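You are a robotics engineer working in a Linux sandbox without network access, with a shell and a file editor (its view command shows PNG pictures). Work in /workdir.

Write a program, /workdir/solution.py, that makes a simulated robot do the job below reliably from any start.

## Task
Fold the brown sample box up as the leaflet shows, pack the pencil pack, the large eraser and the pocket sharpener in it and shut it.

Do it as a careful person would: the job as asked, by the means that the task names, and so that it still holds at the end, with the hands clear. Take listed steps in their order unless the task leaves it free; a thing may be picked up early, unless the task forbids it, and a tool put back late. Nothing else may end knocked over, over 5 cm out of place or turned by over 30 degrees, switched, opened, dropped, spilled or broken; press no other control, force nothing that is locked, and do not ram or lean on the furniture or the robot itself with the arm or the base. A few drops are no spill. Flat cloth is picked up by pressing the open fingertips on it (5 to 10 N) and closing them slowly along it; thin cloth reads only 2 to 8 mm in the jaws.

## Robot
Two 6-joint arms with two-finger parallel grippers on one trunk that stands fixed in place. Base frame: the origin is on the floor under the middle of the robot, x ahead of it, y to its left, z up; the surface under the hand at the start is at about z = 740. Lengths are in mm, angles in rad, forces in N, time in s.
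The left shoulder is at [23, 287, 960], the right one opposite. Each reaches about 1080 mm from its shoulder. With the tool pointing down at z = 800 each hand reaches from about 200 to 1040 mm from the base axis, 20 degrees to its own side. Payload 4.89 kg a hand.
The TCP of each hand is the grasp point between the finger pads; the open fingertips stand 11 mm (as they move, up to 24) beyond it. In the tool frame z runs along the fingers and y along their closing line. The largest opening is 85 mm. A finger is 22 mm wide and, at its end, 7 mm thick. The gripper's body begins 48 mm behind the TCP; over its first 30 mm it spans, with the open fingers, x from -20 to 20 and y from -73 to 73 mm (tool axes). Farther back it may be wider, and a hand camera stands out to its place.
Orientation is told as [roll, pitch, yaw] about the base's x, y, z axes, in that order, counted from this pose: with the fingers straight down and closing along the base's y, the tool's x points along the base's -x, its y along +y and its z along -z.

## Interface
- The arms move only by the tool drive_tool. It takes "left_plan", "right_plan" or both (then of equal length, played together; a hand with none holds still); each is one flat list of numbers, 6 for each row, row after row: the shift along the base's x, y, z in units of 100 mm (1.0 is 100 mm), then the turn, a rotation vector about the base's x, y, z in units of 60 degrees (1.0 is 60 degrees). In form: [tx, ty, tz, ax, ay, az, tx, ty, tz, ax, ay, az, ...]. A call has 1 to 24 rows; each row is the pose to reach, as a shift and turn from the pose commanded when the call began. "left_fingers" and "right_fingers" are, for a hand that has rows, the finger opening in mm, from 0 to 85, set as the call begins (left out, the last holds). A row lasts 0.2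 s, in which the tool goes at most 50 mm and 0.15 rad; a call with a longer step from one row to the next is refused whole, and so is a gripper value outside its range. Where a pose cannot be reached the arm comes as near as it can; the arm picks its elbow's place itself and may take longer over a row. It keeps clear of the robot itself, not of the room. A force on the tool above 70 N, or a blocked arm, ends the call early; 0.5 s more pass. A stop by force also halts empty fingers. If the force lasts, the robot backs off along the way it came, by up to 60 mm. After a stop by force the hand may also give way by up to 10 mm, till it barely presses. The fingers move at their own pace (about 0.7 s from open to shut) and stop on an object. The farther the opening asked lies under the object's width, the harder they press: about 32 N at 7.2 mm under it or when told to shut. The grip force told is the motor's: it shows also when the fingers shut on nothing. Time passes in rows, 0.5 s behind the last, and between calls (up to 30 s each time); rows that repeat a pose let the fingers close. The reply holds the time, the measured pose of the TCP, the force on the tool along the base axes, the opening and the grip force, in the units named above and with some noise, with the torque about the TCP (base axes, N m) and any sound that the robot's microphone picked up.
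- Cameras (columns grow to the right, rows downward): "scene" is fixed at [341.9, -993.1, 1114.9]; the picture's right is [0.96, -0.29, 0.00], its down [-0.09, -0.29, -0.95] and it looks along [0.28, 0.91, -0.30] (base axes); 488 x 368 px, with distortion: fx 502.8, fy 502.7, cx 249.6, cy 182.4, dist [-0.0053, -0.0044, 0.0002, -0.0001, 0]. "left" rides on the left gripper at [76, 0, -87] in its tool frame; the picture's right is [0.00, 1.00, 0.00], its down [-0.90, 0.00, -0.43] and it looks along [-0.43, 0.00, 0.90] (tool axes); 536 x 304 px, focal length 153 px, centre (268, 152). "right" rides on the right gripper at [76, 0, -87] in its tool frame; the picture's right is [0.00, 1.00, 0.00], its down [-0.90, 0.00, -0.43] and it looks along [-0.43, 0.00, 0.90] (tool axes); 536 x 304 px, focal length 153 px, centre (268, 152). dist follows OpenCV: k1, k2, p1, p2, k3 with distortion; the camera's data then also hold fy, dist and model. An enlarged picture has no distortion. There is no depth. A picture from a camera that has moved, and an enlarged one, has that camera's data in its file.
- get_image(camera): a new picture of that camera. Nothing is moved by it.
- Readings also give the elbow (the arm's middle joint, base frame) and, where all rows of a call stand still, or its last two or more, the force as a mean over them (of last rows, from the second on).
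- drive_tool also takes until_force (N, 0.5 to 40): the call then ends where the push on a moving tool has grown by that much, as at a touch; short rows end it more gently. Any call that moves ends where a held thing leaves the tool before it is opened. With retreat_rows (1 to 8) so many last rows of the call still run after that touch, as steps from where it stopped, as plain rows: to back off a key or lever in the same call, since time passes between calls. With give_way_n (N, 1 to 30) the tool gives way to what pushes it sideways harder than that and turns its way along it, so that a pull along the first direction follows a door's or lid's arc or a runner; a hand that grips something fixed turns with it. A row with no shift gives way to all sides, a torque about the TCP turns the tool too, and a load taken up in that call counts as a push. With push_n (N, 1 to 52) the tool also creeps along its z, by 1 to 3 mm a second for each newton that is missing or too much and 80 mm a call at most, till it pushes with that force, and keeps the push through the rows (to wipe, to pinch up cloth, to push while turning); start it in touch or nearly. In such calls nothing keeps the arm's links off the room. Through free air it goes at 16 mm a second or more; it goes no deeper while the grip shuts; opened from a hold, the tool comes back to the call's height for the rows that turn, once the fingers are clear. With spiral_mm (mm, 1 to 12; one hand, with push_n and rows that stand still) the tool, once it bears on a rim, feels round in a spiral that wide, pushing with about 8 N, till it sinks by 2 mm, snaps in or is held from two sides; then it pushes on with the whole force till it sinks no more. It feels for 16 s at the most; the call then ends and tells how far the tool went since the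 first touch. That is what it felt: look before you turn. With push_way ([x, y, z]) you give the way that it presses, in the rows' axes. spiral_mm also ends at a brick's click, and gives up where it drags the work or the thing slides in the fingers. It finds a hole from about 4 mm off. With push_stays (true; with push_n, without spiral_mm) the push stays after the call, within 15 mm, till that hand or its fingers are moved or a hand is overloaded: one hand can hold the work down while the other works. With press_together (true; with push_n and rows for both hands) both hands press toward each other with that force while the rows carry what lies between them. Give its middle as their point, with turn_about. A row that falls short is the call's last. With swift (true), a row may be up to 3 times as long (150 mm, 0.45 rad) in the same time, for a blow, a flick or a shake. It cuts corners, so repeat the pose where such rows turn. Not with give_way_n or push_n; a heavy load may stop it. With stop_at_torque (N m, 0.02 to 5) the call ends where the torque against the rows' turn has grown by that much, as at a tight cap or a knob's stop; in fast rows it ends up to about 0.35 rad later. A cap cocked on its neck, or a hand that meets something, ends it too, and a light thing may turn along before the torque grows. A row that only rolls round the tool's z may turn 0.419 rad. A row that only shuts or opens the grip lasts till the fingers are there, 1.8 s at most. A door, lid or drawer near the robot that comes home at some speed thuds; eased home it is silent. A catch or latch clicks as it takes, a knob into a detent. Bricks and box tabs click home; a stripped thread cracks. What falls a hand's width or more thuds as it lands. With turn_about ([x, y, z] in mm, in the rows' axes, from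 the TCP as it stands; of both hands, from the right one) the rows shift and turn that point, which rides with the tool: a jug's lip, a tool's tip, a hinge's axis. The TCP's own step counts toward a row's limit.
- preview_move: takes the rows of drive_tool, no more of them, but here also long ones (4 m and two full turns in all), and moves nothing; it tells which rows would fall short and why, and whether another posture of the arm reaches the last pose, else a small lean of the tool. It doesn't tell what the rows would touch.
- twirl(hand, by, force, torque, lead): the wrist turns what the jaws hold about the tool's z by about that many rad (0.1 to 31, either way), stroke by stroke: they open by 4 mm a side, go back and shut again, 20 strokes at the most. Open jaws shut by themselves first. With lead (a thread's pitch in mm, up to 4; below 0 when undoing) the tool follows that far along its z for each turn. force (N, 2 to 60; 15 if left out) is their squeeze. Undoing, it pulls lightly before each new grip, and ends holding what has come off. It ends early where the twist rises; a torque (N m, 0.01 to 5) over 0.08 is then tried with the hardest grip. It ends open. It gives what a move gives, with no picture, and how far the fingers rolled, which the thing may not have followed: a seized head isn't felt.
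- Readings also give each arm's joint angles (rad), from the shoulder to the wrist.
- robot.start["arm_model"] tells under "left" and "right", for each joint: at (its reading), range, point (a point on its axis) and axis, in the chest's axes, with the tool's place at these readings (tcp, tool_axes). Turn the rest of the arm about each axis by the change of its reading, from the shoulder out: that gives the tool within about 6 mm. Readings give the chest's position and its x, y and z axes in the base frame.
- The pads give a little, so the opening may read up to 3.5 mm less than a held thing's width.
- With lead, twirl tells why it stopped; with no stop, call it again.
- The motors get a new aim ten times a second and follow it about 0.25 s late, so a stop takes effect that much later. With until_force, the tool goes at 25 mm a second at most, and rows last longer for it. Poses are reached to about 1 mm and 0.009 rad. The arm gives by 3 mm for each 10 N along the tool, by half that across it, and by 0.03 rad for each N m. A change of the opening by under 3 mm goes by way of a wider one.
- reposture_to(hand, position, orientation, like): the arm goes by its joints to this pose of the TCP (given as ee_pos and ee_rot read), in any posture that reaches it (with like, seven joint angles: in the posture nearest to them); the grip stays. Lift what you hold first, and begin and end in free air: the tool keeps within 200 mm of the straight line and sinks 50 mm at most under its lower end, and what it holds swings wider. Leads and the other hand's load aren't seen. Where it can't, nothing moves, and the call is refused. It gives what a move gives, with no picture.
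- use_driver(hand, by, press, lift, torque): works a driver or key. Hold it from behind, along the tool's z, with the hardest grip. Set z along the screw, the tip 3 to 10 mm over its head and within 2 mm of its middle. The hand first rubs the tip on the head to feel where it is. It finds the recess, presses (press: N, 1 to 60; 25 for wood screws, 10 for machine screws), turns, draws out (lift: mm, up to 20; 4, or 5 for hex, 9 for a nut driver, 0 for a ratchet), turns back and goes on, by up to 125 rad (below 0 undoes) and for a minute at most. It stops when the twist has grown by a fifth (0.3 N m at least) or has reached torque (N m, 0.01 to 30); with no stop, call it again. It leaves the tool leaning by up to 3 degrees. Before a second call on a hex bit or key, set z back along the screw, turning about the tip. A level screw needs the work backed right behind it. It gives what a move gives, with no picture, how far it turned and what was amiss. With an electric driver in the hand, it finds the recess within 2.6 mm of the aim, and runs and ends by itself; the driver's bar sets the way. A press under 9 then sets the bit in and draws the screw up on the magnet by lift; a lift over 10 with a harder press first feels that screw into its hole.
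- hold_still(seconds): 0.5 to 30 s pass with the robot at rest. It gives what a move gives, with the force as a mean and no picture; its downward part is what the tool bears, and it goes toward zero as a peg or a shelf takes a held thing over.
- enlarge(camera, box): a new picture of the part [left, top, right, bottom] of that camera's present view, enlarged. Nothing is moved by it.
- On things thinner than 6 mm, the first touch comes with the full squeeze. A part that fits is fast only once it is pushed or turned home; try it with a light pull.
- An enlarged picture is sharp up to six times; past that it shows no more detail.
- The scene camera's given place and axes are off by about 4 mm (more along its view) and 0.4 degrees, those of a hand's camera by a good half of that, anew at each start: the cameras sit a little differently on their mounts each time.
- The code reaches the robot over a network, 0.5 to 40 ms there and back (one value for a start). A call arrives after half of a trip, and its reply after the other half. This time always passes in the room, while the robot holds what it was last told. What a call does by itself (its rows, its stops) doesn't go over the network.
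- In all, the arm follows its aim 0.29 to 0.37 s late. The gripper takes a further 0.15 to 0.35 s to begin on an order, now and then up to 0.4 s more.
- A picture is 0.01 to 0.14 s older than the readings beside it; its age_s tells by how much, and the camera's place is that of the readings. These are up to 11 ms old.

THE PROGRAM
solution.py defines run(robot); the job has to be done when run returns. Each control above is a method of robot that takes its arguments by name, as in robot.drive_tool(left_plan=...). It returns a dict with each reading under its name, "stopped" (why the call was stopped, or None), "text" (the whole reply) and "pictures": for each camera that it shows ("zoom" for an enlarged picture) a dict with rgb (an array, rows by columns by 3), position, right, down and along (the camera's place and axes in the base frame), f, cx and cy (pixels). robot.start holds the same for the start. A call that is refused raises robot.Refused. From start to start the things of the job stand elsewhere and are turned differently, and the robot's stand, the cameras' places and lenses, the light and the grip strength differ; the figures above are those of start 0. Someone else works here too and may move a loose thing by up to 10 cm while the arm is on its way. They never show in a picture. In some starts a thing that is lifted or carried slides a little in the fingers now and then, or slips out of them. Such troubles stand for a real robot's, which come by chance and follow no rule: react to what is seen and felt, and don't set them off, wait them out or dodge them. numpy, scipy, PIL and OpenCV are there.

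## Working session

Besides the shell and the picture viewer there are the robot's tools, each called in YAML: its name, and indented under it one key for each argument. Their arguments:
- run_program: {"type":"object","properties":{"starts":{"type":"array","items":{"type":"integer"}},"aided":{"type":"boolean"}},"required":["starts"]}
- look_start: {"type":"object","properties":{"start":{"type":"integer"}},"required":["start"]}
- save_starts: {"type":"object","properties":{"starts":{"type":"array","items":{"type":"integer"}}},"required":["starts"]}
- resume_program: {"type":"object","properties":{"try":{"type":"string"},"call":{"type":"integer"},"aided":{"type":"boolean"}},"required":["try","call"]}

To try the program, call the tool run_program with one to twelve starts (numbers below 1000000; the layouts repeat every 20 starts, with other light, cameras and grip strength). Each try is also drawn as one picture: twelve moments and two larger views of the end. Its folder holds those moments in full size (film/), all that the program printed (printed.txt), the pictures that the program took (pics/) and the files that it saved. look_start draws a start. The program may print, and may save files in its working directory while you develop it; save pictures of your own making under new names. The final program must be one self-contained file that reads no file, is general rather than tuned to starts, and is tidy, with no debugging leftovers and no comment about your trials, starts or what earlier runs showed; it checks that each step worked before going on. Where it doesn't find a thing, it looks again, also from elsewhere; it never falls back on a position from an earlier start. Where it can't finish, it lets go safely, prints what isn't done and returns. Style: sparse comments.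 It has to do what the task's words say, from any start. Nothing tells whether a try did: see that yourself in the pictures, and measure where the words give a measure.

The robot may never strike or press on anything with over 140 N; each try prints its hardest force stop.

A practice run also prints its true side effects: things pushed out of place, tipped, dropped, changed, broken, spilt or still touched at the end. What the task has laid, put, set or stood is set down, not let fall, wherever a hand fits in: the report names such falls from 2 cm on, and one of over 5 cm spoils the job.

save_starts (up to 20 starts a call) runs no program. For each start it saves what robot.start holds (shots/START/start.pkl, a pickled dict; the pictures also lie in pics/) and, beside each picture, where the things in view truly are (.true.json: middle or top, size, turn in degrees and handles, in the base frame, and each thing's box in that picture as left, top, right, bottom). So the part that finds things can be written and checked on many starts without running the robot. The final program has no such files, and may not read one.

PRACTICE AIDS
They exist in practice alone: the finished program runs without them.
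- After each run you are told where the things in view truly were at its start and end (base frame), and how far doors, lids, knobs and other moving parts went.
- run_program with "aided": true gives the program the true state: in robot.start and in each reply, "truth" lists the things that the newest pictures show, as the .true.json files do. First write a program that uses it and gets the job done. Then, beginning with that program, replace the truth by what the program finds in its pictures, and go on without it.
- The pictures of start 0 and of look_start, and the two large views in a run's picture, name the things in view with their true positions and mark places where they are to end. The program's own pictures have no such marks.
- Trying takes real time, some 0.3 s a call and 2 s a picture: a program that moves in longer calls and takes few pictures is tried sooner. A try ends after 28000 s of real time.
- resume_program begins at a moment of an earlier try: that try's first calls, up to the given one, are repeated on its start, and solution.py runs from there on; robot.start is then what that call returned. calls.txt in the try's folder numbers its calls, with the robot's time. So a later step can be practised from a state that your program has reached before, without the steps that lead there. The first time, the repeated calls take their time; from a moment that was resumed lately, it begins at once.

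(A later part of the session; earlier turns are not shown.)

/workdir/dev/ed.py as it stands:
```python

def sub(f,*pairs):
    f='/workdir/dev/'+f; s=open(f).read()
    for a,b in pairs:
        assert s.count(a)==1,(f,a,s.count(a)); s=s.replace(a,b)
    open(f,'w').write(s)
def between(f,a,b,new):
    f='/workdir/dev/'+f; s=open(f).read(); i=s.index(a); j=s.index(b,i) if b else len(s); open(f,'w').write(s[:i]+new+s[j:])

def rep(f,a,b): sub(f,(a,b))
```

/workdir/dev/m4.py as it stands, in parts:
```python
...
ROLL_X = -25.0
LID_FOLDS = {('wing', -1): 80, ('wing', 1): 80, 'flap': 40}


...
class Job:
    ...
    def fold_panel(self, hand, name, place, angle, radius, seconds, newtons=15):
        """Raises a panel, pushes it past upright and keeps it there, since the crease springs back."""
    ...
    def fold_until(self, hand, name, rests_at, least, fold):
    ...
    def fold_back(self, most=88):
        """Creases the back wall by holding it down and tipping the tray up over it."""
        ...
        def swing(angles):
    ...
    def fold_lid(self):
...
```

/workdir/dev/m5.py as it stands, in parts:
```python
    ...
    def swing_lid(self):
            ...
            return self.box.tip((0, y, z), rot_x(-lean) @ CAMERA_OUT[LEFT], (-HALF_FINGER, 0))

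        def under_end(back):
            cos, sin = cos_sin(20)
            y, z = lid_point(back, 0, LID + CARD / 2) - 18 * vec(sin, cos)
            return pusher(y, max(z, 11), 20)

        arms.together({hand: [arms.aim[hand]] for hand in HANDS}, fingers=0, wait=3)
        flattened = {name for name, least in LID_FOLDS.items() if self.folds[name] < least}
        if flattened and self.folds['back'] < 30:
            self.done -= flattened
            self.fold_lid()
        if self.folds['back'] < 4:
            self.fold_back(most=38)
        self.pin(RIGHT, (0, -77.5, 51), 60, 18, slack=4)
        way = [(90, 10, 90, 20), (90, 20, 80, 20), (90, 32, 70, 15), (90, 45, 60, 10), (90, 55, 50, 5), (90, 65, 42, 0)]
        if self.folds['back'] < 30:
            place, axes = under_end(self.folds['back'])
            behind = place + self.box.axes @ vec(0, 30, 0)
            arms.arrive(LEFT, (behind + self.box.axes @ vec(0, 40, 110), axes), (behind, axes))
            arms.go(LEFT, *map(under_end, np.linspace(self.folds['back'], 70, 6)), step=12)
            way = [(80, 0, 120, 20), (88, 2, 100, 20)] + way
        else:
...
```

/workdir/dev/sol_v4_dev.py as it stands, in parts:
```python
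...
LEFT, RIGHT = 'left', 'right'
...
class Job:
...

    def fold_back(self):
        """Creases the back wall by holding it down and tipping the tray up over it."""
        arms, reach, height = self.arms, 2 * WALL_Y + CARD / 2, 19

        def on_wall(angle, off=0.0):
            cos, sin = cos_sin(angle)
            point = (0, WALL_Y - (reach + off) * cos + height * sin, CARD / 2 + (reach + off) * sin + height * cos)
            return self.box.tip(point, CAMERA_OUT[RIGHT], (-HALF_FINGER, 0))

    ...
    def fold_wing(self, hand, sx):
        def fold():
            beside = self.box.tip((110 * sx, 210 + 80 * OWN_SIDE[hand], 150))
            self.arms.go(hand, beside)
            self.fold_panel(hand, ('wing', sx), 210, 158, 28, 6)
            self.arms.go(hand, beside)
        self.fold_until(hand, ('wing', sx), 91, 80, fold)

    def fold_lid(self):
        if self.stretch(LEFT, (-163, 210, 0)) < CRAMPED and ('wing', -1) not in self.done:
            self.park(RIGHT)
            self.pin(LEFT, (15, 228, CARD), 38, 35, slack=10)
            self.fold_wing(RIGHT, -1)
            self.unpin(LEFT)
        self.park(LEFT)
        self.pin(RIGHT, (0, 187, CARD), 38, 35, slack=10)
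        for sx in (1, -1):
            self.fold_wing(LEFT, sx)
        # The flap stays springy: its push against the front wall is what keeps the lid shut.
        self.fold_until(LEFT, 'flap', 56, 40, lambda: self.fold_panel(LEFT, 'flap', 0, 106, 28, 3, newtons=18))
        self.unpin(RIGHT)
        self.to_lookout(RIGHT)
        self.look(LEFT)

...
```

```bash
cd /workdir; sed -n 230,460p dev/m4.py; cat dev/dbg.py
```

```text
                       for cos, sin in map(cos_sin, np.linspace(0, 55, 10)[1:])]
                arms.go(hand, *arc, wait=dwell)
                if arms.load(hand) > 2.5:
                    arms.go(hand, flank(width + 2, 0.8 * width), flank(width + 2, 4), step=15)
                    return
            arms.shift(hand, 8 * UP - 3 * inward)
            self.look(hand)
        raise Stuck('a panel keeps slipping off the fingers')

    def fold_panel(self, hand, name, place, angle, radius, seconds, newtons=15):
        """Raises a panel, pushes it past upright and keeps it there, since the crease springs back."""
        arms, (crease, out) = self.arms, PANELS[name][1:3]
        width = max(vec(*out) @ (vec(*corner) - crease) for corner in PANELS[name][3])
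        flank = self.flank_at(hand, vec(*crease) + (0, place), out, width)
        if self.folds.get(name, 0) < 25:
            self.raise_edge(hand, flank, width, newtons)
        else:
            arms.arrive(hand, flank(width + 2, 90), flank(width + 2, 10))
        way = [flank(width * cos + CARD / 2 * sin, max(4, width * sin - 14))
               for cos, sin in map(cos_sin, range(10, 56, 9))]
        way += [flank(12, 0.82 * width - 14), flank(CARD / 2, 0.9 * radius)]
        way += [flank(radius * cos + CARD / 2 * sin, radius * sin + CARD / 2 * (1 - cos))
                for cos, sin in map(cos_sin, np.linspace(105, angle, 4))]
        arms.go(hand, *way, step=15)
        arms.rest(seconds)
        arms.go(hand, flank(0, radius + 5), flank(22, radius + 5), flank(22, 90), step=20)

    def fold_until(self, hand, name, rests_at, least, fold):
        for _ in range(3):
            if name not in self.done:
                fold()
                self.folds[name] = rests_at
                if self.shows(self.look(hand), name, least):
                    self.done.add(name)
        if name not in self.done:
            raise Stuck(f'the fold {name} does not stay')

    # ------------------------------------------------------------ the leaflet's steps

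    def side_hand(self):
        return min(HANDS, key=lambda hand: self.stretch(hand, (175, 15 * OWN_SIDE[hand], 0)))

    def fold_sides(self):
        hand = self.side_hand()
        own = OWN_SIDE[hand]
        self.pin(other(hand), (0, -20 * own, CARD), 35, 35)
        for sx, angle in ((1, 156), (-1, 152)):
            def fold():
                self.arms.go(hand, self.box.tip((115 * sx, 130 * own, 130)))
                self.fold_panel(hand, ('side', sx), 15 * own, angle, 34, 6)
                self.arms.go(hand, self.box.tip((115 * sx, 130 * own, 130)))
                self.folds.update({('ear', sx, sy): -8 for sy in (-1, 1)})
            self.fold_until(hand, ('side', sx), 84, 70, fold)

    def fold_ear(self, hand, sx):
        arms, sy = self.arms, OWN_SIDE[hand]
        tilt, _ = self.reaching(hand, (122 * sx, 116 * sy, 0), 15)

        def behind(angle, height=18, x=116):
            cos, sin = cos_sin(angle)
            gap = CARD / 2 + HALF_FINGER * abs(cos) + 7.5 * sin
            return self.box.tip((sx * (x - 38 * sin + gap * cos), sy * (SIDE_Y + 38 * cos + gap * sin), height), tilt)

        def fold():
            arms.arrive(hand, behind(0, 110, 125), behind(0, 70, 141))
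            arms.go(hand, behind(0, 18, 141), *map(behind, np.linspace(0, 160, 12)), step=15)
            arms.rest(4)
            arms.go(hand, *map(behind, np.linspace(160, 75, 5)), behind(75, 90), step=25)
            self.folds['side', sx] = 80
            if ('ear', sx, -sy) in self.firm:
                # Folding the ears drags their side outward; the front wall needs it upright.
                lean, _ = self.reaching(hand, (146 * sx, 45 * sy, 0), 30)
                above, outside, against = (self.box.tip((x * sx, 45 * sy, z), lean)
                                           for x, z in ((146, 70), (146, 25), (125, 25)))
                arms.go(hand, self.box.tip((140 * sx, 90 * sy, 90), lean), above)
                arms.go(hand, outside, against, step=15, wait=5)
                arms.go(hand, outside, above, self.box.tip((115 * sx, 110 * sy, 110)))
                self.folds['side', sx] = 85
        self.fold_until(hand, ('ear', sx, sy), 91, 60, fold)
        self.firm.add(('ear', sx, sy))

    def fold_ears(self):
        for hand in sorted(HANDS, key=lambda hand: hand in self.arms.holding):
            holder = other(hand)
            if holder not in self.arms.holding:
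                self.pin(holder, (0, 40 * OWN_SIDE[holder], CARD), 35, 25)
            for sx in (-1, 1):
                self.fold_ear(hand, sx)
            self.unpin(holder)
            self.to_lookout(holder)

    def fold_front(self):
        """Creases the inner wall, stands the front wall up, rolls the inner wall over and locks it."""
        arms = self.arms

        def finger(y, z, lean=0, corner=1):
            return self.box.tip((ROLL_X, y, z), rot_x(-lean) @ CAMERA_OUT[RIGHT], (-HALF_FINGER * corner, 0))

        # With the wall's top strip held, the inner wall's crease gives first and stays the weakest.
        self.pin(LEFT, (ROLL_X, -133, CARD), 48, 35, slack=2.5)
        arms.go(RIGHT, finger(-210, 150))
        self.raise_edge(RIGHT, self.flank_at(RIGHT, (ROLL_X, INNER_Y), (0, -1), INNER), INNER, dwell=10)
        self.folds['inner'] = 20
        arms.go(RIGHT, finger(-186, 60), finger(-210, 150))
        self.unpin(LEFT)
        self.pin(LEFT, (ROLL_X, 58, CARD), 40, 32)

        arms.arrive(RIGHT, finger(-175, 130), finger(-172, 45))
        arms.go(RIGHT, finger(-184, 25), finger(-184, 4), step=8)
        way = []
        for folds in ((0, 3, 25), (0, 8, 36), (10, 11, 42), (24, 12, 44), (34, 12, 44)):
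            y, z = roll_point(*folds, INNER)
            way.append(finger(y + 1, max(3, z - 14)))
        arms.go(RIGHT, *way, step=8)
        if arms.load(RIGHT) < 1.5:
            raise Stuck('the front wall does not rise')
        for *folds, along, lean, corner, deeper in (
                (50, 12, 42, 36, 0, 1, 0), (68, 12, 42, 40, 0, 1, 0), (84, 11, 42, 42, 0, 1, 0),
                (86, 11, 60, 39, 10, 1, 1), (84, 11, 80, 36, 22, 1, 1.5), (83, 12, 98, 36, 32, 1, 2),
                (85, 22, 105, 36, 38, 1, 2), (87, 38, 102, 24, 35, -1, 3), (88, 50, 102, 32, 28, -1, 2),
                (89, 58, 103, 40, 20, -1, 1)):
            y, z = roll_point(*folds, along)
            if not arms.go(RIGHT, finger(y, z - deeper, lean, corner), step=8) or arms.load(RIGHT) > 35:
                raise Stuck('the inner wall jams')
        for inward in range(3, 22, 3):
            arms.go(RIGHT, finger(y - inward, z - 1 + inward / 15, 20, -1), wait=1)
        arms.go(RIGHT, finger(-75, 14, 12, -1), finger(-76, 9, 6, -1), step=3, wait=1)
        arms.press(RIGHT, self.box.axes @ vec(0, -1, 0), 10, stiffness=3, most=2.5)
        arms.shift(RIGHT, -5 * UP, step=2, wait=1)
        arms.hold(RIGHT, 22, most=4)
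        self.lock_tabs()
        self.folds.update({'front': 90, 'rim': 85, 'inner': 95, ('side', -1): 89, ('side', 1): 89})
        self.firm.update(self.folds)
        if not self.shows(self.look(RIGHT), 'front', 80):
            raise Stuck('the front wall does not stay locked')

    def lock_tabs(self):
        """While the right hand keeps the inner wall in, the left presses the wall's top till it clicks."""
        arms = self.arms

        def presser(y, z):
            return self.box.tip((ROLL_X + 110, y, z), rot_x(-30) @ CAMERA_OUT[LEFT])

        self.unpin(LEFT)
        y = self.box.tip_of(arms.pose(RIGHT))[1] - 13
        way = [self.box.tip((40, 90, 130), rot_x(-35) @ rot_z(-45)), presser(20, 115), presser(y, 90), presser(y, 68)]
        arms.arrive(LEFT, *way)
        clicks = arms.clicks
        arms.go(LEFT, presser(y, 56), step=5)
        for newtons in (42, 55):
            arms.press(LEFT, -UP, newtons, most=3, tries=14, until=lambda: arms.clicks > clicks)
            if arms.clicks > clicks:
                break
            arms.shift(RIGHT, self.box.axes @ vec(0, -2, 0), wait=2)
        else:
            raise Stuck('the tabs do not click into their slots')
        arms.press(LEFT, -UP, 35, most=4)
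        del arms.holding[RIGHT]
        arms.shift(RIGHT, self.box.axes @ vec(0, 6, 12), step=6)
        arms.go(LEFT, *way[:0:-1])
        arms.shift(RIGHT, self.box.axes @ vec(0, 4, 80), step=15)
        self.to_lookout(LEFT)

    def fold_back(self, most=88):
        """Creases the back wall by holding it down and tipping the tray up over it."""
        arms, reach, height = self.arms, 2 * WALL_Y + CARD / 2, 19

        def on_wall(angle, off=0.0):
            cos, sin = cos_sin(angle)
            point = (0, WALL_Y - (reach + off) * cos + height * sin, CARD / 2 + (reach + off) * sin + height * cos)
            return self.box.tip(point, CAMERA_OUT[RIGHT], (-HALF_FINGER, 0))

        def swing(angles):
            for start, end in zip(angles, angles[1:]):
                cos, sin = cos_sin((start + end) / 2)
                arms.shift(RIGHT, on_wall(end)[0] - on_wall(start)[0], step=6, push_n=9,
                           push_way=list(self.box.axes @ vec(0, cos, -sin)))
                if np.linalg.norm(arms.pose(RIGHT)[0] - on_wall(end)[0]) > 14:
                    return False
            return True

        self.pin(LEFT, (0, 118, CARD), 45, 30, slack=8)
        for _ in range(3):
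            start = self.folds.get('back', 0)
            place, axes = on_wall(start, 10)
            arms.arrive(RIGHT, (place + 90 * UP, axes), (place + 45 * UP, axes))
            arms.go(RIGHT, (place, axes), on_wall(start), step=10)
            arms.press(RIGHT, (on_wall(start)[0] - place) / 10, 9, stiffness=4.5, most=2.5)
            tipped = swing([start] + [angle for angle in (4, 10, *range(18, most + 1, 10)) if angle > start])
            if tipped:
                arms.rest(6)
                swing(np.linspace(most, 7, most // 11))
            arms.shift(RIGHT, self.box.axes @ vec(0, -25, 8), step=10)
            self.folds['back'] = 14
            self.look(RIGHT)
            if tipped:
                self.unpin(LEFT)
                self.look(LEFT)
                return
        raise Stuck('the back wall does not fold')

    def fold_wing(self, hand, sx):
        def fold():
            beside = self.box.tip((110 * sx, 210 + 80 * OWN_SIDE[hand], 150))
            self.arms.go(hand, beside)
            self.fold_panel(hand, ('wing', sx), 210, 158, 28, 6)
            self.arms.go(hand, beside)
        self.fold_until(hand, ('wing', sx), 91, LID_FOLDS['wing', sx], fold)

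    def fold_lid(self):
        if self.stretch(LEFT, (-163, 210, 0)) < CRAMPED and ('wing', -1) not in self.done:
            self.park(RIGHT)
            self.pin(LEFT, (15, 228, CARD), 38, 35, slack=10)
            self.fold_wing(RIGHT, -1)
            self.unpin(LEFT)
        self.park(LEFT)
        self.pin(RIGHT, (0, 187, CARD), 38, 35, slack=10)
        for sx in (1, -1):
            self.fold_wing(LEFT, sx)
        # The flap stays springy: its push against the front wall is what keeps the lid shut.
        self.fold_until(LEFT, 'flap', 56, LID_FOLDS['flap'],
                        lambda: self.fold_panel(LEFT, 'flap', 0, 106, 28, 3, newtons=18))
        self.unpin(RIGHT)
        self.to_lookout(RIGHT)
        self.look(LEFT)



# ================= development only
import sys, pickle, traceback
LOG=open('log.txt','w'); LOOKS=[]; NCALL=[0]; JOB=[None]; LASTT=[[]]
def log(*a): print(*a,file=LOG,flush=True)
def fm(v,d=1): return ','.join(f'{x:.{d}f}' for x in v)
def _T(rep): return {t['name'].replace('brown sample box ',''):t for t in rep.get('truth',[]) or []}
def _short(n): return ''.join(w[0] for w in n.split()) if n!='lid' else n
_prev={}
def _angs(rep,full=False):
    T=_T(rep); out=[]; J=JOB[0]; b=T.get('brown sample box')
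    if b and J and J.box:
        t=np.arcsin(np.clip((b['centre'][2]-741.4)/81.6,0,1)) if b['tilt']>2 else 0
        c=vec(*b['centre'])-rot_z(b['yaw'])@vec(0,81.6*(1-np.cos(t)),0)
        d=J.box.from_base(c); out.append(f"B{d[0]:+.1f},{d[1]:+.1f},{wrap(b['yaw']-J.box.yaw,180):+.1f}"+(f"/{b['tilt']}" if b['tilt'] else ''))
    for n,t in sorted(T.items()):
        if 'now' in t and (abs(t['now']-_prev.get(n,0))>1.2 or (full and abs(t['now'])>1)):
            out.append(f"{_short(n)}={t['now']:.0f}"); _prev[n]=t['now']
    return ' '.join(out)
def _where():
    f=sys._getframe(2); names=[]
    while f:
        if f.f_code.co_name not in ('go','together','shift','call','__getattr__','<lambda>','run','<module>','take','w','_together','_look','_godrop','fold_until','step_w') and f.f_code.co_filename==_where.__code__.co_filename: names.append(f'{f.f_code.co_name}:{f.f_lineno}')
        f=f.f_back
    return '<'.join(names[:2])
class Spy:
    def __init__(s,r): s._r=r; s.start=r.start; s.Refused=r.Refused
    def __getattr__(s,k):
        def call(**a):
            NCALL[0]+=1; rep=getattr(s._r,k)(**a); LASTT[0]=rep; return rep
        return call
_tg=Arms.together
def _together(s,ways,*a,**k):
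    r=_tg(s,ways,*a,**k); J=JOB[0]; F=J.box or Frame(0,0,0); L=s.reading
    hs=[h for h in HANDS if h in ways or s.load(h)>3]
    log(f"#{NCALL[0]} t{L['time']:.0f}",_where(),'STOP' if L['stopped'] else '',*[f"{h[0].upper() if h in ways else h[0]}({fm(F.tip_of(s.pose(h)))})F({fm(s.force(h)@F.axes,0)})"+(f"w{s.opening(h):.1f}" if 3<s.opening(h)<84 else '') for h in hs],_angs(L),
        *[l[:170] for l in L['text'].split('\n') if not l.startswith(('left_','right_','time','chest','stopped','left joints','right joints','stops so far'))],(str(L['stopped'])[:50] if L['stopped'] and 'until_force' not in k else ''))
    return r
Arms.together=_together
_pic=Job.picture
def _picture(s,camera,points=None):
    v=_pic(s,camera,points); rep=LASTT[0]
    LOOKS.append(dict(call=NCALL[0],where=_where(),camera=camera,pic=dict(rep['pictures']['zoom']),mount=v.mount,tint=v.tint,folds=dict(s.folds),box=s.box and (s.box.x,s.box.y,s.box.yaw),truth=rep.get('truth'),
        poses={h:(s.arms.pose(h),s.arms.opening(h)) for h in HANDS}))
    return v
Job.picture=_picture
_fb=fit_box
def fit_box(views,frame,folds,loose=(),calibrate=()):
    r=_fb(views,frame,folds,loose,calibrate); d=frame.from_base(r[0].origin)
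    log(f'   fit #{NCALL[0]} share {r[2]:.2f} moved {d[0]:.1f},{d[1]:.1f},{r[0].yaw-frame.yaw:.1f}',*[f"{''.join(map(str,k)) if isinstance(k,tuple) else k}:{r[1][k]:.0f}" for k in loose]); return r
_lk=Job.look
def _look(s,hand):
    v=_lk(s,hand); log('   look',hand,_angs(LASTT[0],True)); return v
Job.look=_look
_fs=fold_seen
def fold_seen(view,frame,folds,name,angles):
    r=_fs(view,frame,folds,name,angles); log('   seen',name,r); return r
_fk=find_block
def find_block(view,name,*a,**k):
    b=_fk(view,name,*a,**k); t=[t for n,t in _T(LASTT[0]).items() if n.endswith(name)]
    log('   block',name,view.camera,b and (fm(JOB[0].box.from_base(b.frame.origin)[:2]),round(b.frame.yaw),b.size,round(b.base)),('err '+fm(b.frame.from_base(t[0]['centre']))+f" {wrap(t[0]['yaw']-b.frame.yaw,180):.0f}") if t and b else (t and t[0]['centre'])); return b
def _state(J):
    bl=lambda b: b and (b.frame.x,b.frame.y,b.frame.yaw,b.size,b.base)
    return dict(box=J.box and (J.box.x,J.box.y,J.box.yaw),folds=J.folds,mounts=J.mounts,tints=J.tints,things={k:bl(b) for k,b in J.things.items()},aim=J.arms.aim,
        lens={k:{n:(x if n!='rgb' else x.shape) for n,x in p.items()} for k,p in START[0]['pictures'].items()},first=J.first_poses,firm=J.firm,done=J.done,holding=J.arms.holding,model=START[0]['arm_model'],call=NCALL[0])
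LASTS=[0]; RETRY=['']; START=[None]; STEPN=[0]; DEPTH=[0]
def _stepwrap(name):
    f=getattr(Job,name)
    def step_w(s,*a,**k):
        if DEPTH[0]: return f(s,*a,**k)
        if LASTS[0]!=(name,a): STEPN[0]+=1; RETRY[0]=''
        else: RETRY[0]+='r'
        LASTS[0]=(name,a)
        if STEPN[0]<FROM: return
        if STEPN[0]>UPTO: s.things={}; raise Stuck('dev stop')
        pickle.dump(_state(s),open(f'state{STEPN[0]}{RETRY[0]}.pkl','wb')); log(f'=== step {STEPN[0]} {name} {a[:1]} call {NCALL[0]}')
        DEPTH[0]+=1
        try: return f(s,*a,**k)
        except Exception as e:
            log('FAIL',repr(e)); isinstance(e,Stuck) or log(traceback.format_exc()[-700:]); raise
        finally: DEPTH[0]-=1; pickle.dump(LOOKS,open('looks.pkl','wb'))
    setattr(Job,name,step_w)
for _n in ('find_box','fold_sides','fold_ears','fold_front','fold_back','fold_lid','pack','shut'): _stepwrap(_n)
_init=Job.__init__
def _jinit(s,robot):
    JOB[0]=s; s.box=None
    if STATE:
        S=pickle.loads(STATE); robot.start=dict(robot.start,arm_model=S['model'],pictures={k:dict(p,rgb=np.zeros(p['rgb'],np.uint8)) for k,p in S['lens'].items()})
    START[0]=robot.start; _init(s,robot)
    if STATE:
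        s.box=Frame(*S['box']); s.folds=S['folds']; s.mounts=S['mounts']; s.tints=S['tints']; s.arms.aim=S['aim']; s.first_poses=S['first']; s.firm=S['firm']; s.done=S.get('done',set()); s.arms.holding=S.get('holding',{}); NCALL[0]=S['call']
        s.things={k:b and Block(*b) for k,b in S['things'].items()}
Job.__init__=_jinit
_run=run
def run(robot):
    _run(Spy(robot)); log('END',_angs(LASTT[0],True))
DROPS={}
def random_drops():
    old=Job.pack
    def pack(s,name,*a):
        rng=np.random.default_rng(int(abs(s.box.x*1000))+len(name))
        if name not in DROPS: DROPS[name]=[float(rng.uniform(-100,-45))] if name[0]=='p' else [float(rng.uniform(130,330)),float(rng.uniform(-5,110))]
        log('   DROPS',np.round(DROPS[name])); return old(s,name,*a)
    Job.pack=pack; Arms.go=_godrop
_go=Arms.go
def _godrop(s,hand,*poses,**k):
    f=sys._getframe(1); J=JOB[0]
    if f.f_code.co_name=='carry' and len(poses)>2 and DROPS.get(f.f_locals['name']) and hand in J.carried:
        y=DROPS[f.f_locals['name']].pop(0); Y=[J.box.from_base(p)[1] for p,_ in poses]
        for i in range(len(Y)-1):
            t=(y-Y[i])/(Y[i+1]-Y[i]+1e-6)
            if 0<=t<=1:
                _go(s,hand,*poses[:i+1],(poses[i][0]+(poses[i+1][0]-poses[i][0])*t,poses[i][1]),**k); _go(s,hand,fingers=J.carried[hand]+16,wait=4); log('   DROPPED')
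                s.shift(hand,40*UP); _go(s,hand,fingers=0,wait=4); return False
    return _go(s,hand,*poses,**k)
def stage(plan):
    """plan: name -> list of (goal, push); put the thing there, shove the box, then let the real code fetch it"""
    old=Job.pack; sd=Job.set_down; carry=Job.carry
    def staged(s,hand,name,goal):
        if not plan.get(name): return carry(s,hand,name,goal)
        where,push=plan[name].pop(0); Job.set_down=lambda s,h,highest=0: sd(s,h)
        try: e,ok=carry(s,hand,name,where)
        finally: Job.set_down=sd
        log('   DROPPED staged',where,push)
        if push==-1:
            s.arms.lift(hand,150); t=lambda y,z:s.box.tip((0,y,z),CAMERA_OUT[LEFT]); s.arms.go(LEFT,t(285,130),t(295,70),fingers=0); s.arms.go(LEFT,t(312,9),step=5,wait=5); s.arms.go(LEFT,t(312,130))
        elif push:
            s.arms.lift(hand,150); s.park(hand); t=lambda y,z:s.box.tip((0,y,z),CAMERA_OUT[RIGHT])
            s.arms.go(RIGHT,t(-110,130),t(-110,15),fingers=0); s.arms.go(RIGHT,t(-94+push,15),t(-110,15),t(-110,130),step=8); s.park(RIGHT)
        return None,False
    Job.carry=staged
```

```bash
cd /workdir/dev; cp m4.py m4_v5.txt; cp m5.py m5_v5.txt; python3 - <<'E'
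from ed import rep as sub, between
sub('m5.py',"""        flattened = {name for name, least in LID_FOLDS.items() if self.folds[name] < least}
        if flattened and self.folds['back'] < 30:
            self.done -= flattened
            self.fold_lid()
        if self.folds['back'] < 4:
            self.fold_back(most=38)
""","")
sub('m4.py',"def fold_back(self, most=88):","def fold_back(self):")
sub('m4.py',"*range(18, most + 1, 10))","*range(18, 89, 10))")
sub('m4.py',"swing(np.linspace(most, 7, most // 11))","swing(np.linspace(88, 7, 8))")
sub('m4.py',"91, LID_FOLDS['wing', sx], fold)","91, 80, fold)")
sub('m4.py',"""        self.fold_until(LEFT, 'flap', 56, LID_FOLDS['flap'],
                        lambda: self.fold_panel(LEFT, 'flap', 0, 106, 28, 3, newtons=18))""","""        self.fold_until(LEFT, 'flap', 56, 40, lambda: self.fold_panel(LEFT, 'flap', 0, 106, 28, 3, newtons=18))""")
sub('m3.py' if 'LID_FOLDS =' in open('m3.py').read() else 'm4.py',"LID_FOLDS = {('wing', -1): 80, ('wing', 1): 80, 'flap': 40}\n","")
E
cd ..; grep -n LID_FOLDS dev/m*.py; dev/B; grep -n "swing(" dev/sol_v4_dev.py; ls runs | tail -5
```

```text
950:        def swing(angles):
966:            tipped = swing([start] + [angle for angle in (4, 10, 18, 28, 38, 48, 58, 68, 78, 88) if angle > start])
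969:                swing([88, 76, 64, 52, 40, 28, 17, 7])
059_start17
060_start17
061_start17
062_start17
063_start17
```

run_program:
  starts: [107,109,103,110]
  aided: true

```text
start 107: the program ran to its end; ended at 674 s after 362 calls; force stops 0; side effects: none; picture: runs/064_start107/film.png
truly, at the start (base frame, mm): brown sample box middle [725.0, -123.0, 741.0], turned 5.0 degrees; pencil pack middle [653.0, -441.0, 748.0], turned 50.0 degrees; brown sample box inside top [725.0, -121.0, 743.0], turned 5.0 degrees; large eraser middle [688.0, 312.0, 748.0], turned -36.0 degrees; pocket sharpener middle [793.0, 320.0, 749.0], turned -4.0 degrees; brown sample box inner wall middle [740.0, -282.0, 741.0], turned to -0.0 degrees (shut 90.0, open 0.0); brown sample box wall top middle [737.0, -255.0, 741.0], turned to -0.0 degrees (shut 90.0, open 0.0); brown sample box front wall middle [735.0, -228.0, 741.0], turned to -0.0 degrees (shut 90.0, open 0.0); brown sample box left front ear middle [597.0, -242.0, 741.0], turned to -0.0 degrees (shut 90.0, open 0.0); brown sample box lid flap middle [699.0, 179.0, 741.0], turned to 0.0 degrees (shut 90.0, open 0.0); brown sample box lid middle [707.0, 83.0, 741.0], turned to 0.0 degrees (shut 90.0, open 0.0); brown sample box left lid wing middle [579.0, 75.0, 741.0], turned to 0.0 degrees (shut 90.0, open 0.0); brown sample box left side middle [588.0, -135.0, 741.0], turned to 0.0 degrees (shut 90.0, open 0.0); brown sample box right front ear middle [872.0, -217.0, 741.0], turned to -0.0 degrees (shut 90.0, open 0.0); brown sample box right lid wing middle [834.0, 97.0, 741.0], turned to 0.0 degrees (shut 90.0, open 0.0); brown sample box back wall middle [716.0, -17.0, 741.0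], turned to -0.0 degrees (shut 90.0, open 0.0)
truly, at the end (base frame, mm): brown sample box middle [726.0, -126.0, 741.0], turned 5.0 degrees; pencil pack middle [722.0, -84.0, 751.0], turned 5.0 degrees; brown sample box inside top [726.0, -124.0, 743.0], turned 5.0 degrees; large eraser middle [684.0, -150.0, 751.0], turned -85.0 degrees; pocket sharpener middle [749.0, -146.0, 752.0], turned -85.0 degrees; brown sample box wall top middle [733.0, -204.0, 790.0], turned to 85.1 degrees (shut 90.0, open 0.0); brown sample box lid flap middle [732.0, -197.0, 770.0], turned to 87.7 degrees (shut 90.0, open 0.0); brown sample box front wall middle [733.0, -208.0, 766.0], turned to 89.5 degrees (shut 90.0, open 0.0); brown sample box inner wall middle [732.0, -201.0, 767.0], turned to 94.9 degrees (shut 90.0, open 0.0); brown sample box lid middle [725.0, -120.0, 789.0], turned to 91.3 degrees (shut 90.0, open 0.0); brown sample box left front ear middle [648.0, -212.0, 766.0], turned to 89.6 degrees (shut 90.0, open 0.0); brown sample box right front ear middle [817.0, -197.0, 766.0], turned to 89.6 degrees (shut 90.0, open 0.0); brown sample box left lid wing middle [617.0, -133.0, 771.0], turned to 91.0 degrees (shut 90.0, open 0.0); brown sample box back wall middle [719.0, -44.0, 766.0], turned to 88.7 degrees (shut 90.0, open 0.0); brown sample box right lid wing middle [835.0, -114.0, 771.0], turned to 87.7 degrees (shut 90.0, open 0.0); brown sample box left side middle [612.0, -136.0, 766.0], turned to 89.1 degrees (shut 90.0, open 0.0)
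truly, parts that move: brown sample box inner wall turns from 90 (shut) to 0 (open) degrees: -0 at the start, -0 to 124.7 on the way, 94.9 at the end; brown sample box wall top turns from 90 (shut) to 0 (open) degrees: -0 at the start, -0 to 85.6 on the way, 85.1 at the end; brown sample box front wall turns from 90 (shut) to 0 (open) degrees: -0 at the start, -0.3 to 90.7 on the way, 89.5 at the end; brown sample box left front ear turns from 90 (shut) to 0 (open) degrees: -0 at the start, -21 to 154.5 on the way, 89.6 at the end; brown sample box lid flap turns from 90 (shut) to 0 (open) degrees: 0 at the start, 0 to 103.2 on the way, 87.7 at the end; brown sample box lid turns from 90 (shut) to 0 (open) degrees: 0 at the start, -0.6 to 91.3 on the way, 91.3 at the end; brown sample box left lid wing turns from 90 (shut) to 0 (open) degrees: 0 at the start, 0 to 155.1 on the way, 91 at the end; brown sample box left side turns from 90 (shut) to 0 (open) degrees: 0 at the start, 0 to 143.7 on the way, 89.1 at the end

start 109: the program ran to its end; ended at 671 s after 364 calls; force stops 0; side effects: none; picture: runs/064_start109/film.png
truly, at the start (base frame, mm): brown sample box middle [595.0, -208.0, 741.0], turned 22.0 degrees; pencil pack middle [619.0, -516.0, 748.0], turned 125.0 degrees; brown sample box inside top [594.0, -207.0, 743.0], turned 22.0 degrees; large eraser middle [505.0, 227.0, 748.0], turned 0.0 degrees; pocket sharpener middle [672.0, 182.0, 749.0], turned -167.0 degrees; brown sample box lid flap middle [484.0, 73.0, 741.0], turned to 0.0 degrees (shut 90.0, open 0.0); brown sample box right lid wing middle [637.0, 33.0, 741.0], turned to 0.0 degrees (shut 90.0, open 0.0); brown sample box lid middle [519.0, -17.0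, 741.0], turned to 0.0 degrees (shut 90.0, open 0.0); brown sample box inner wall middle [653.0, -357.0, 741.0], turned to -0.0 degrees (shut 90.0, open 0.0); brown sample box wall top middle [643.0, -332.0, 741.0], turned to -0.0 degrees (shut 90.0, open 0.0); brown sample box front wall middle [633.0, -307.0, 741.0], turned to -0.0 degrees (shut 90.0, open 0.0); brown sample box back wall middle [556.0, -110.0, 741.0], turned to -0.0 degrees (shut 90.0, open 0.0); brown sample box right back ear middle [684.0, -60.0, 741.0], turned to 0.0 degrees (shut 90.0, open 0.0); brown sample box left front ear middle [506.0, -359.0, 741.0], turned to -0.0 degrees (shut 90.0, open 0.0); brown sample box left lid wing middle [399.0, -61.0, 741.0], turned to 0.0 degrees (shut 90.0, open 0.0); brown sample box right front ear middle [762.0, -258.0, 741.0], turned to -0.0 degrees (shut 90.0, open 0.0)
truly, at the end (base frame, mm): brown sample box middle [598.0, -212.0, 741.0], turned 21.0 degrees; pencil pack middle [584.0, -172.0, 751.0], turned -159.0 degrees; brown sample box inside top [597.0, -210.0, 743.0], turned 21.0 degrees; large eraser middle [563.0, -247.0, 751.0], turned -69.0 degrees; pocket sharpener middle [624.0, -225.0, 752.0], turned 111.0 degrees; brown sample box wall top middle [626.0, -285.0, 790.0], turned to 90.0 degrees (shut 90.0, open 0.0); brown sample box lid flap middle [623.0, -278.0, 769.0], turned to 85.9 degrees (shut 90.0, open 0.0); brown sample box front wall middle [627.0, -288.0, 766.0], turned to 89.4 degrees (shut 90.0, open 0.0); brown sample box inner wall middle [625.0, -282.0, 766.0], turned to 90.4 degrees (shut 90.0, open 0.0); brown sample box lid middle [596.0, -206.0, 789.0], turned to 92.5 degrees (shut 90.0, open 0.0); brown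 sample box left front ear middle [547.0, -316.0, 766.0], turned to 89.6 degrees (shut 90.0, open 0.0); brown sample box right front ear middle [706.0, -255.0, 766.0], turned to 89.6 degrees (shut 90.0, open 0.0); brown sample box back wall middle [569.0, -135.0, 766.0], turned to 87.7 degrees (shut 90.0, open 0.0); brown sample box left lid wing middle [495.0, -248.0, 771.0], turned to 90.8 degrees (shut 90.0, open 0.0); brown sample box right lid wing middle [699.0, -169.0, 771.0], turned to 91.3 degrees (shut 90.0, open 0.0); brown sample box left side middle [491.0, -253.0, 766.0], turned to 89.2 degrees (shut 90.0, open 0.0)
truly, parts that move: brown sample box lid flap turns from 90 (shut) to 0 (open) degrees: 0 at the start, 0 to 103.5 on the way, 85.9 at the end; brown sample box right lid wing turns from 90 (shut) to 0 (open) degrees: 0 at the start, 0 to 155.4 on the way, 91.3 at the end; brown sample box lid turns from 90 (shut) to 0 (open) degrees: 0 at the start, -0.5 to 92.5 on the way, 92.5 at the end; brown sample box inner wall turns from 90 (shut) to 0 (open) degrees: -0 at the start, -0 to 125.6 on the way, 90.4 at the end; brown sample box wall top turns from 90 (shut) to 0 (open) degrees: -0 at the start, -0 to 90.8 on the way, 90 at the end; brown sample box front wall turns from 90 (shut) to 0 (open) degrees: -0 at the start, -0.3 to 90.8 on the way, 89.4 at the end; brown sample box back wall turns from 90 (shut) to 0 (open) degrees: -0 at the start, -0.9 to 90.6 on the way, 87.7 at the end; brown sample box right back ear turns from 90 (shut) to 0 (open) degrees: 0 at the start, -23.7 to 159 on the way, 89.4 at the end

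start 103: the program ran to its end; ended at 679 s after 373 calls; force stops 0; side effects: none; picture: runs/064_start103/film.png
truly, at the start (base frame, mm): brown sample box middle [484.0, 117.0, 741.0], turned -1.0 degrees; pencil pack middle [521.0, -281.0, 748.0], turned -64.0 degrees; brown sample box inside top [484.0, 118.0, 743.0], turned -1.0 degrees; large eraser middle [353.0, 507.0, 748.0], turned -98.0 degrees; pocket sharpener middle [422.0, 539.0, 749.0], turned 161.0 degrees; brown sample box right front ear middle [620.0, 7.0, 741.0], turned to -0.0 degrees (shut 90.0, open 0.0); brown sample box wall top middle [482.0, -17.0, 741.0], turned to -0.0 degrees (shut 90.0, open 0.0); brown sample box inner wall middle [481.0, -43.0, 741.0], turned to -0.0 degrees (shut 90.0, open 0.0); brown sample box front wall middle [482.0, 11.0, 741.0], turned to -0.0 degrees (shut 90.0, open 0.0); brown sample box lid flap middle [489.0, 419.0, 741.0], turned to 0.0 degrees (shut 90.0, open 0.0); leaflet middle [790.0, 59.0, 873.0], turned -93.0 degrees; brown sample box right side middle [622.0, 114.0, 741.0], turned to 0.0 degrees (shut 90.0, open 0.0); brown sample box right lid wing middle [616.0, 324.0, 741.0], turned to 0.0 degrees (shut 90.0, open 0.0); brown sample box lid middle [488.0, 323.0, 741.0], turned to 0.0 degrees (shut 90.0, open 0.0); brown sample box left front ear middle [344.0, 12.0, 741.0], turned to -0.0 degrees (shut 90.0, open 0.0); brown sample box right back ear middle [624.0, 220.0, 741.0], turned to 0.0 degrees (shut 90.0, open 0.0)
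truly, at the end (base frame, mm): brown sample box middle [488.0, 114.0, 741.0], turned -4.0 degrees; brown sample box inside top [488.0, 116.0, 743.0], turned -4.0 degrees; large eraser middle [441.0, 95.0, 751.0], turned -94.0 degrees; pocket sharpener middle [505.0, 92.0, 752.0], turned 86.0 degrees; brown sample box wall top middle [483.0, 36.0, 790.0], turned to 90.1 degrees (shut 90.0, open 0.0); brown sample box lid flap middle [484.0, 44.0, 769.0], turned to 85.4 degrees (shut 90.0, open 0.0); brown sample box front wall middle [483.0, 33.0, 766.0], turned to 89.5 degrees (shut 90.0, open 0.0); brown sample box inner wall middle [483.0, 39.0, 766.0], turned to 90.4 degrees (shut 90.0, open 0.0); brown sample box lid middle [488.0, 121.0, 789.0], turned to 92.8 degrees (shut 90.0, open 0.0); brown sample box left front ear middle [399.0, 42.0, 765.0], turned to 89.6 degrees (shut 90.0, open 0.0); brown sample box right front ear middle [568.0, 31.0, 766.0], turned to 89.6 degrees (shut 90.0, open 0.0); brown sample box back wall middle [493.0, 197.0, 766.0], turned to 87.4 degrees (shut 90.0, open 0.0); brown sample box left lid wing middle [379.0, 125.0, 771.0], turned to 89.4 degrees (shut 90.0, open 0.0); brown sample box right lid wing middle [597.0, 111.0, 771.0], turned to 91.1 degrees (shut 90.0, open 0.0); brown sample box left side middle [374.0, 122.0, 766.0], turned to 90.4 degrees (shut 90.0, open 0.0); brown sample box right side middle [602.0, 107.0, 766.0], turned to 89.3 degrees (shut 90.0, open 0.0)
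truly, parts that move: brown sample box right front ear turns from 90 (shut) to 0 (open) degrees: -0 at the start, -27.9 to 158 on the way, 89.6 at the end; brown sample box wall top turns from 90 (shut) to 0 (open) degrees: -0 at the start, -0 to 92.1 on the way, 90.1 at the end; brown sample box inner wall turns from 90 (shut) to 0 (open) degrees: -0 at the start, -0.8 to 134.5 on the way, 90.4 at the end; brown sample box front wall turns from 90 (shut) to 0 (open) degrees: -0 at the start, -0.3 to 90.8 on the way, 89.5 at the end; brown sample box lid flap turns from 90 (shut) to 0 (open) degrees: 0 at the start, 0 to 103.8 on the way, 85.4 at the end; brown sample box right side turns from 90 (shut) to 0 (open) degrees: 0 at the start, 0 to 146.6 on the way, 89.3 at the end; brown sample box right lid wing turns from 90 (shut) to 0 (open) degrees: 0 at the start, 0 to 155.7 on the way, 91.1 at the end; brown sample box lid turns from 90 (shut) to 0 (open) degrees: 0 at the start, -0.7 to 92.8 on the way, 92.8 at the end

start 110: the program ran to its end; ended at 669 s after 357 calls; force stops 0; side effects: none; picture: runs/064_start110/film.png
truly, at the start (base frame, mm): brown sample box middle [598.0, -125.0, 741.0], turned -5.0 degrees; pencil pack middle [710.0, -486.0, 748.0], turned 62.0 degrees; brown sample box inside top [599.0, -123.0, 743.0], turned -5.0 degrees; large eraser middle [752.0, 233.0, 748.0], turned 129.0 degrees; pocket sharpener middle [474.0, 263.0, 749.0], turned -106.0 degrees; brown sample box inner wall middle [583.0, -284.0, 741.0], turned to -0.0 degrees (shut 90.0, open 0.0); brown sample box wall top middle [586.0, -258.0, 741.0], turned to -0.0 degrees (shut 90.0, open 0.0); brown sample box front wall middle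 [589.0, -230.0, 741.0], turned to -0.0 degrees (shut 90.0, open 0.0); brown sample box right front ear middle [726.0, -245.0, 741.0], turned to -0.0 degrees (shut 90.0, open 0.0); brown sample box lid flap middle [626.0, 176.0, 741.0], turned to 0.0 degrees (shut 90.0, open 0.0); brown sample box left lid wing middle [490.0, 95.0, 741.0], turned to 0.0 degrees (shut 90.0, open 0.0); brown sample box lid middle [618.0, 80.0, 741.0], turned to 0.0 degrees (shut 90.0, open 0.0); brown sample box right side middle [736.0, -138.0, 741.0], turned to 0.0 degrees (shut 90.0, open 0.0); brown sample box left front ear middle [451.0, -219.0, 741.0], turned to -0.0 degrees (shut 90.0, open 0.0); green t-shirt middle [559.0, 543.0, 773.0]; brown sample box right lid wing middle [745.0, 72.0, 741.0], turned to 0.0 degrees (shut 90.0, open 0.0)
truly, at the end (base frame, mm): brown sample box middle [599.0, -127.0, 741.0], turned -6.0 degrees; pencil pack middle [604.0, -85.0, 751.0], turned -6.0 degrees; brown sample box inside top [600.0, -126.0, 743.0], turned -6.0 degrees; large eraser middle [553.0, -144.0, 751.0], turned 84.0 degrees; pocket sharpener middle [617.0, -151.0, 752.0], turned -96.0 degrees; brown sample box wall top middle [591.0, -206.0, 790.0], turned to 84.3 degrees (shut 90.0, open 0.0); brown sample box lid flap middle [592.0, -198.0, 770.0], turned to 87.1 degrees (shut 90.0, open 0.0); brown sample box front wall middle [591.0, -209.0, 766.0], turned to 89.5 degrees (shut 90.0, open 0.0); brown sample box inner wall middle [592.0, -202.0, 767.0], turned to 95.9 degrees (shut 90.0, open 0.0); brown sample box lid middle [600.0, -121.0, 790.0], turned to 91.7 degrees (shut 90.0, open 0.0); brown sample box right front ear middle [676.0, -214.0, 766.0], turned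 to 89.6 degrees (shut 90.0, open 0.0); brown sample box left front ear middle [507.0, -197.0, 766.0], turned to 89.6 degrees (shut 90.0, open 0.0); brown sample box back wall middle [608.0, -46.0, 766.0], turned to 88.3 degrees (shut 90.0, open 0.0); brown sample box left lid wing middle [491.0, -113.0, 771.0], turned to 91.0 degrees (shut 90.0, open 0.0); brown sample box right lid wing middle [709.0, -135.0, 771.0], turned to 89.9 degrees (shut 90.0, open 0.0); brown sample box right side middle [713.0, -139.0, 766.0], turned to 89.2 degrees (shut 90.0, open 0.0)
truly, parts that move: brown sample box inner wall turns from 90 (shut) to 0 (open) degrees: -0 at the start, -0 to 126.3 on the way, 95.9 at the end; brown sample box wall top turns from 90 (shut) to 0 (open) degrees: -0 at the start, -0 to 84.6 on the way, 84.3 at the end; brown sample box front wall turns from 90 (shut) to 0 (open) degrees: -0 at the start, -0.3 to 90.7 on the way, 89.5 at the end; brown sample box right front ear turns from 90 (shut) to 0 (open) degrees: -0 at the start, -25.5 to 159.1 on the way, 89.6 at the end; brown sample box lid flap turns from 90 (shut) to 0 (open) degrees: 0 at the start, 0 to 101.3 on the way, 87.1 at the end; brown sample box left lid wing turns from 90 (shut) to 0 (open) degrees: 0 at the start, 0 to 154.8 on the way, 91 at the end; brown sample box lid turns from 90 (shut) to 0 (open) degrees: 0 at the start, -0.6 to 91.7 on the way, 91.7 at the end; brown sample box right side turns from 90 (shut) to 0 (open) degrees: 0 at the start, 0 to 145.4 on the way, 89.2 at the end
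```

```bash
cd /workdir; grep -c FAIL runs/064*/log.txt; grep -h FAIL runs/064*/log.txt; cat runs/064*/printed.txt | head; cat dev/D; dev/B; echo "random_drops()" >> solution.py
```

```text
runs/064_start103/log.txt:0
runs/064_start107/log.txt:0
runs/064_start109/log.txt:0
runs/064_start110/log.txt:0
#!/bin/bash
# D run "drops dict" [upto]
/workdir/dev/B $1 7 ${3:-9}; echo "Arms.go=_godrop; DROPS.update($2)" >> /workdir/solution.py
```

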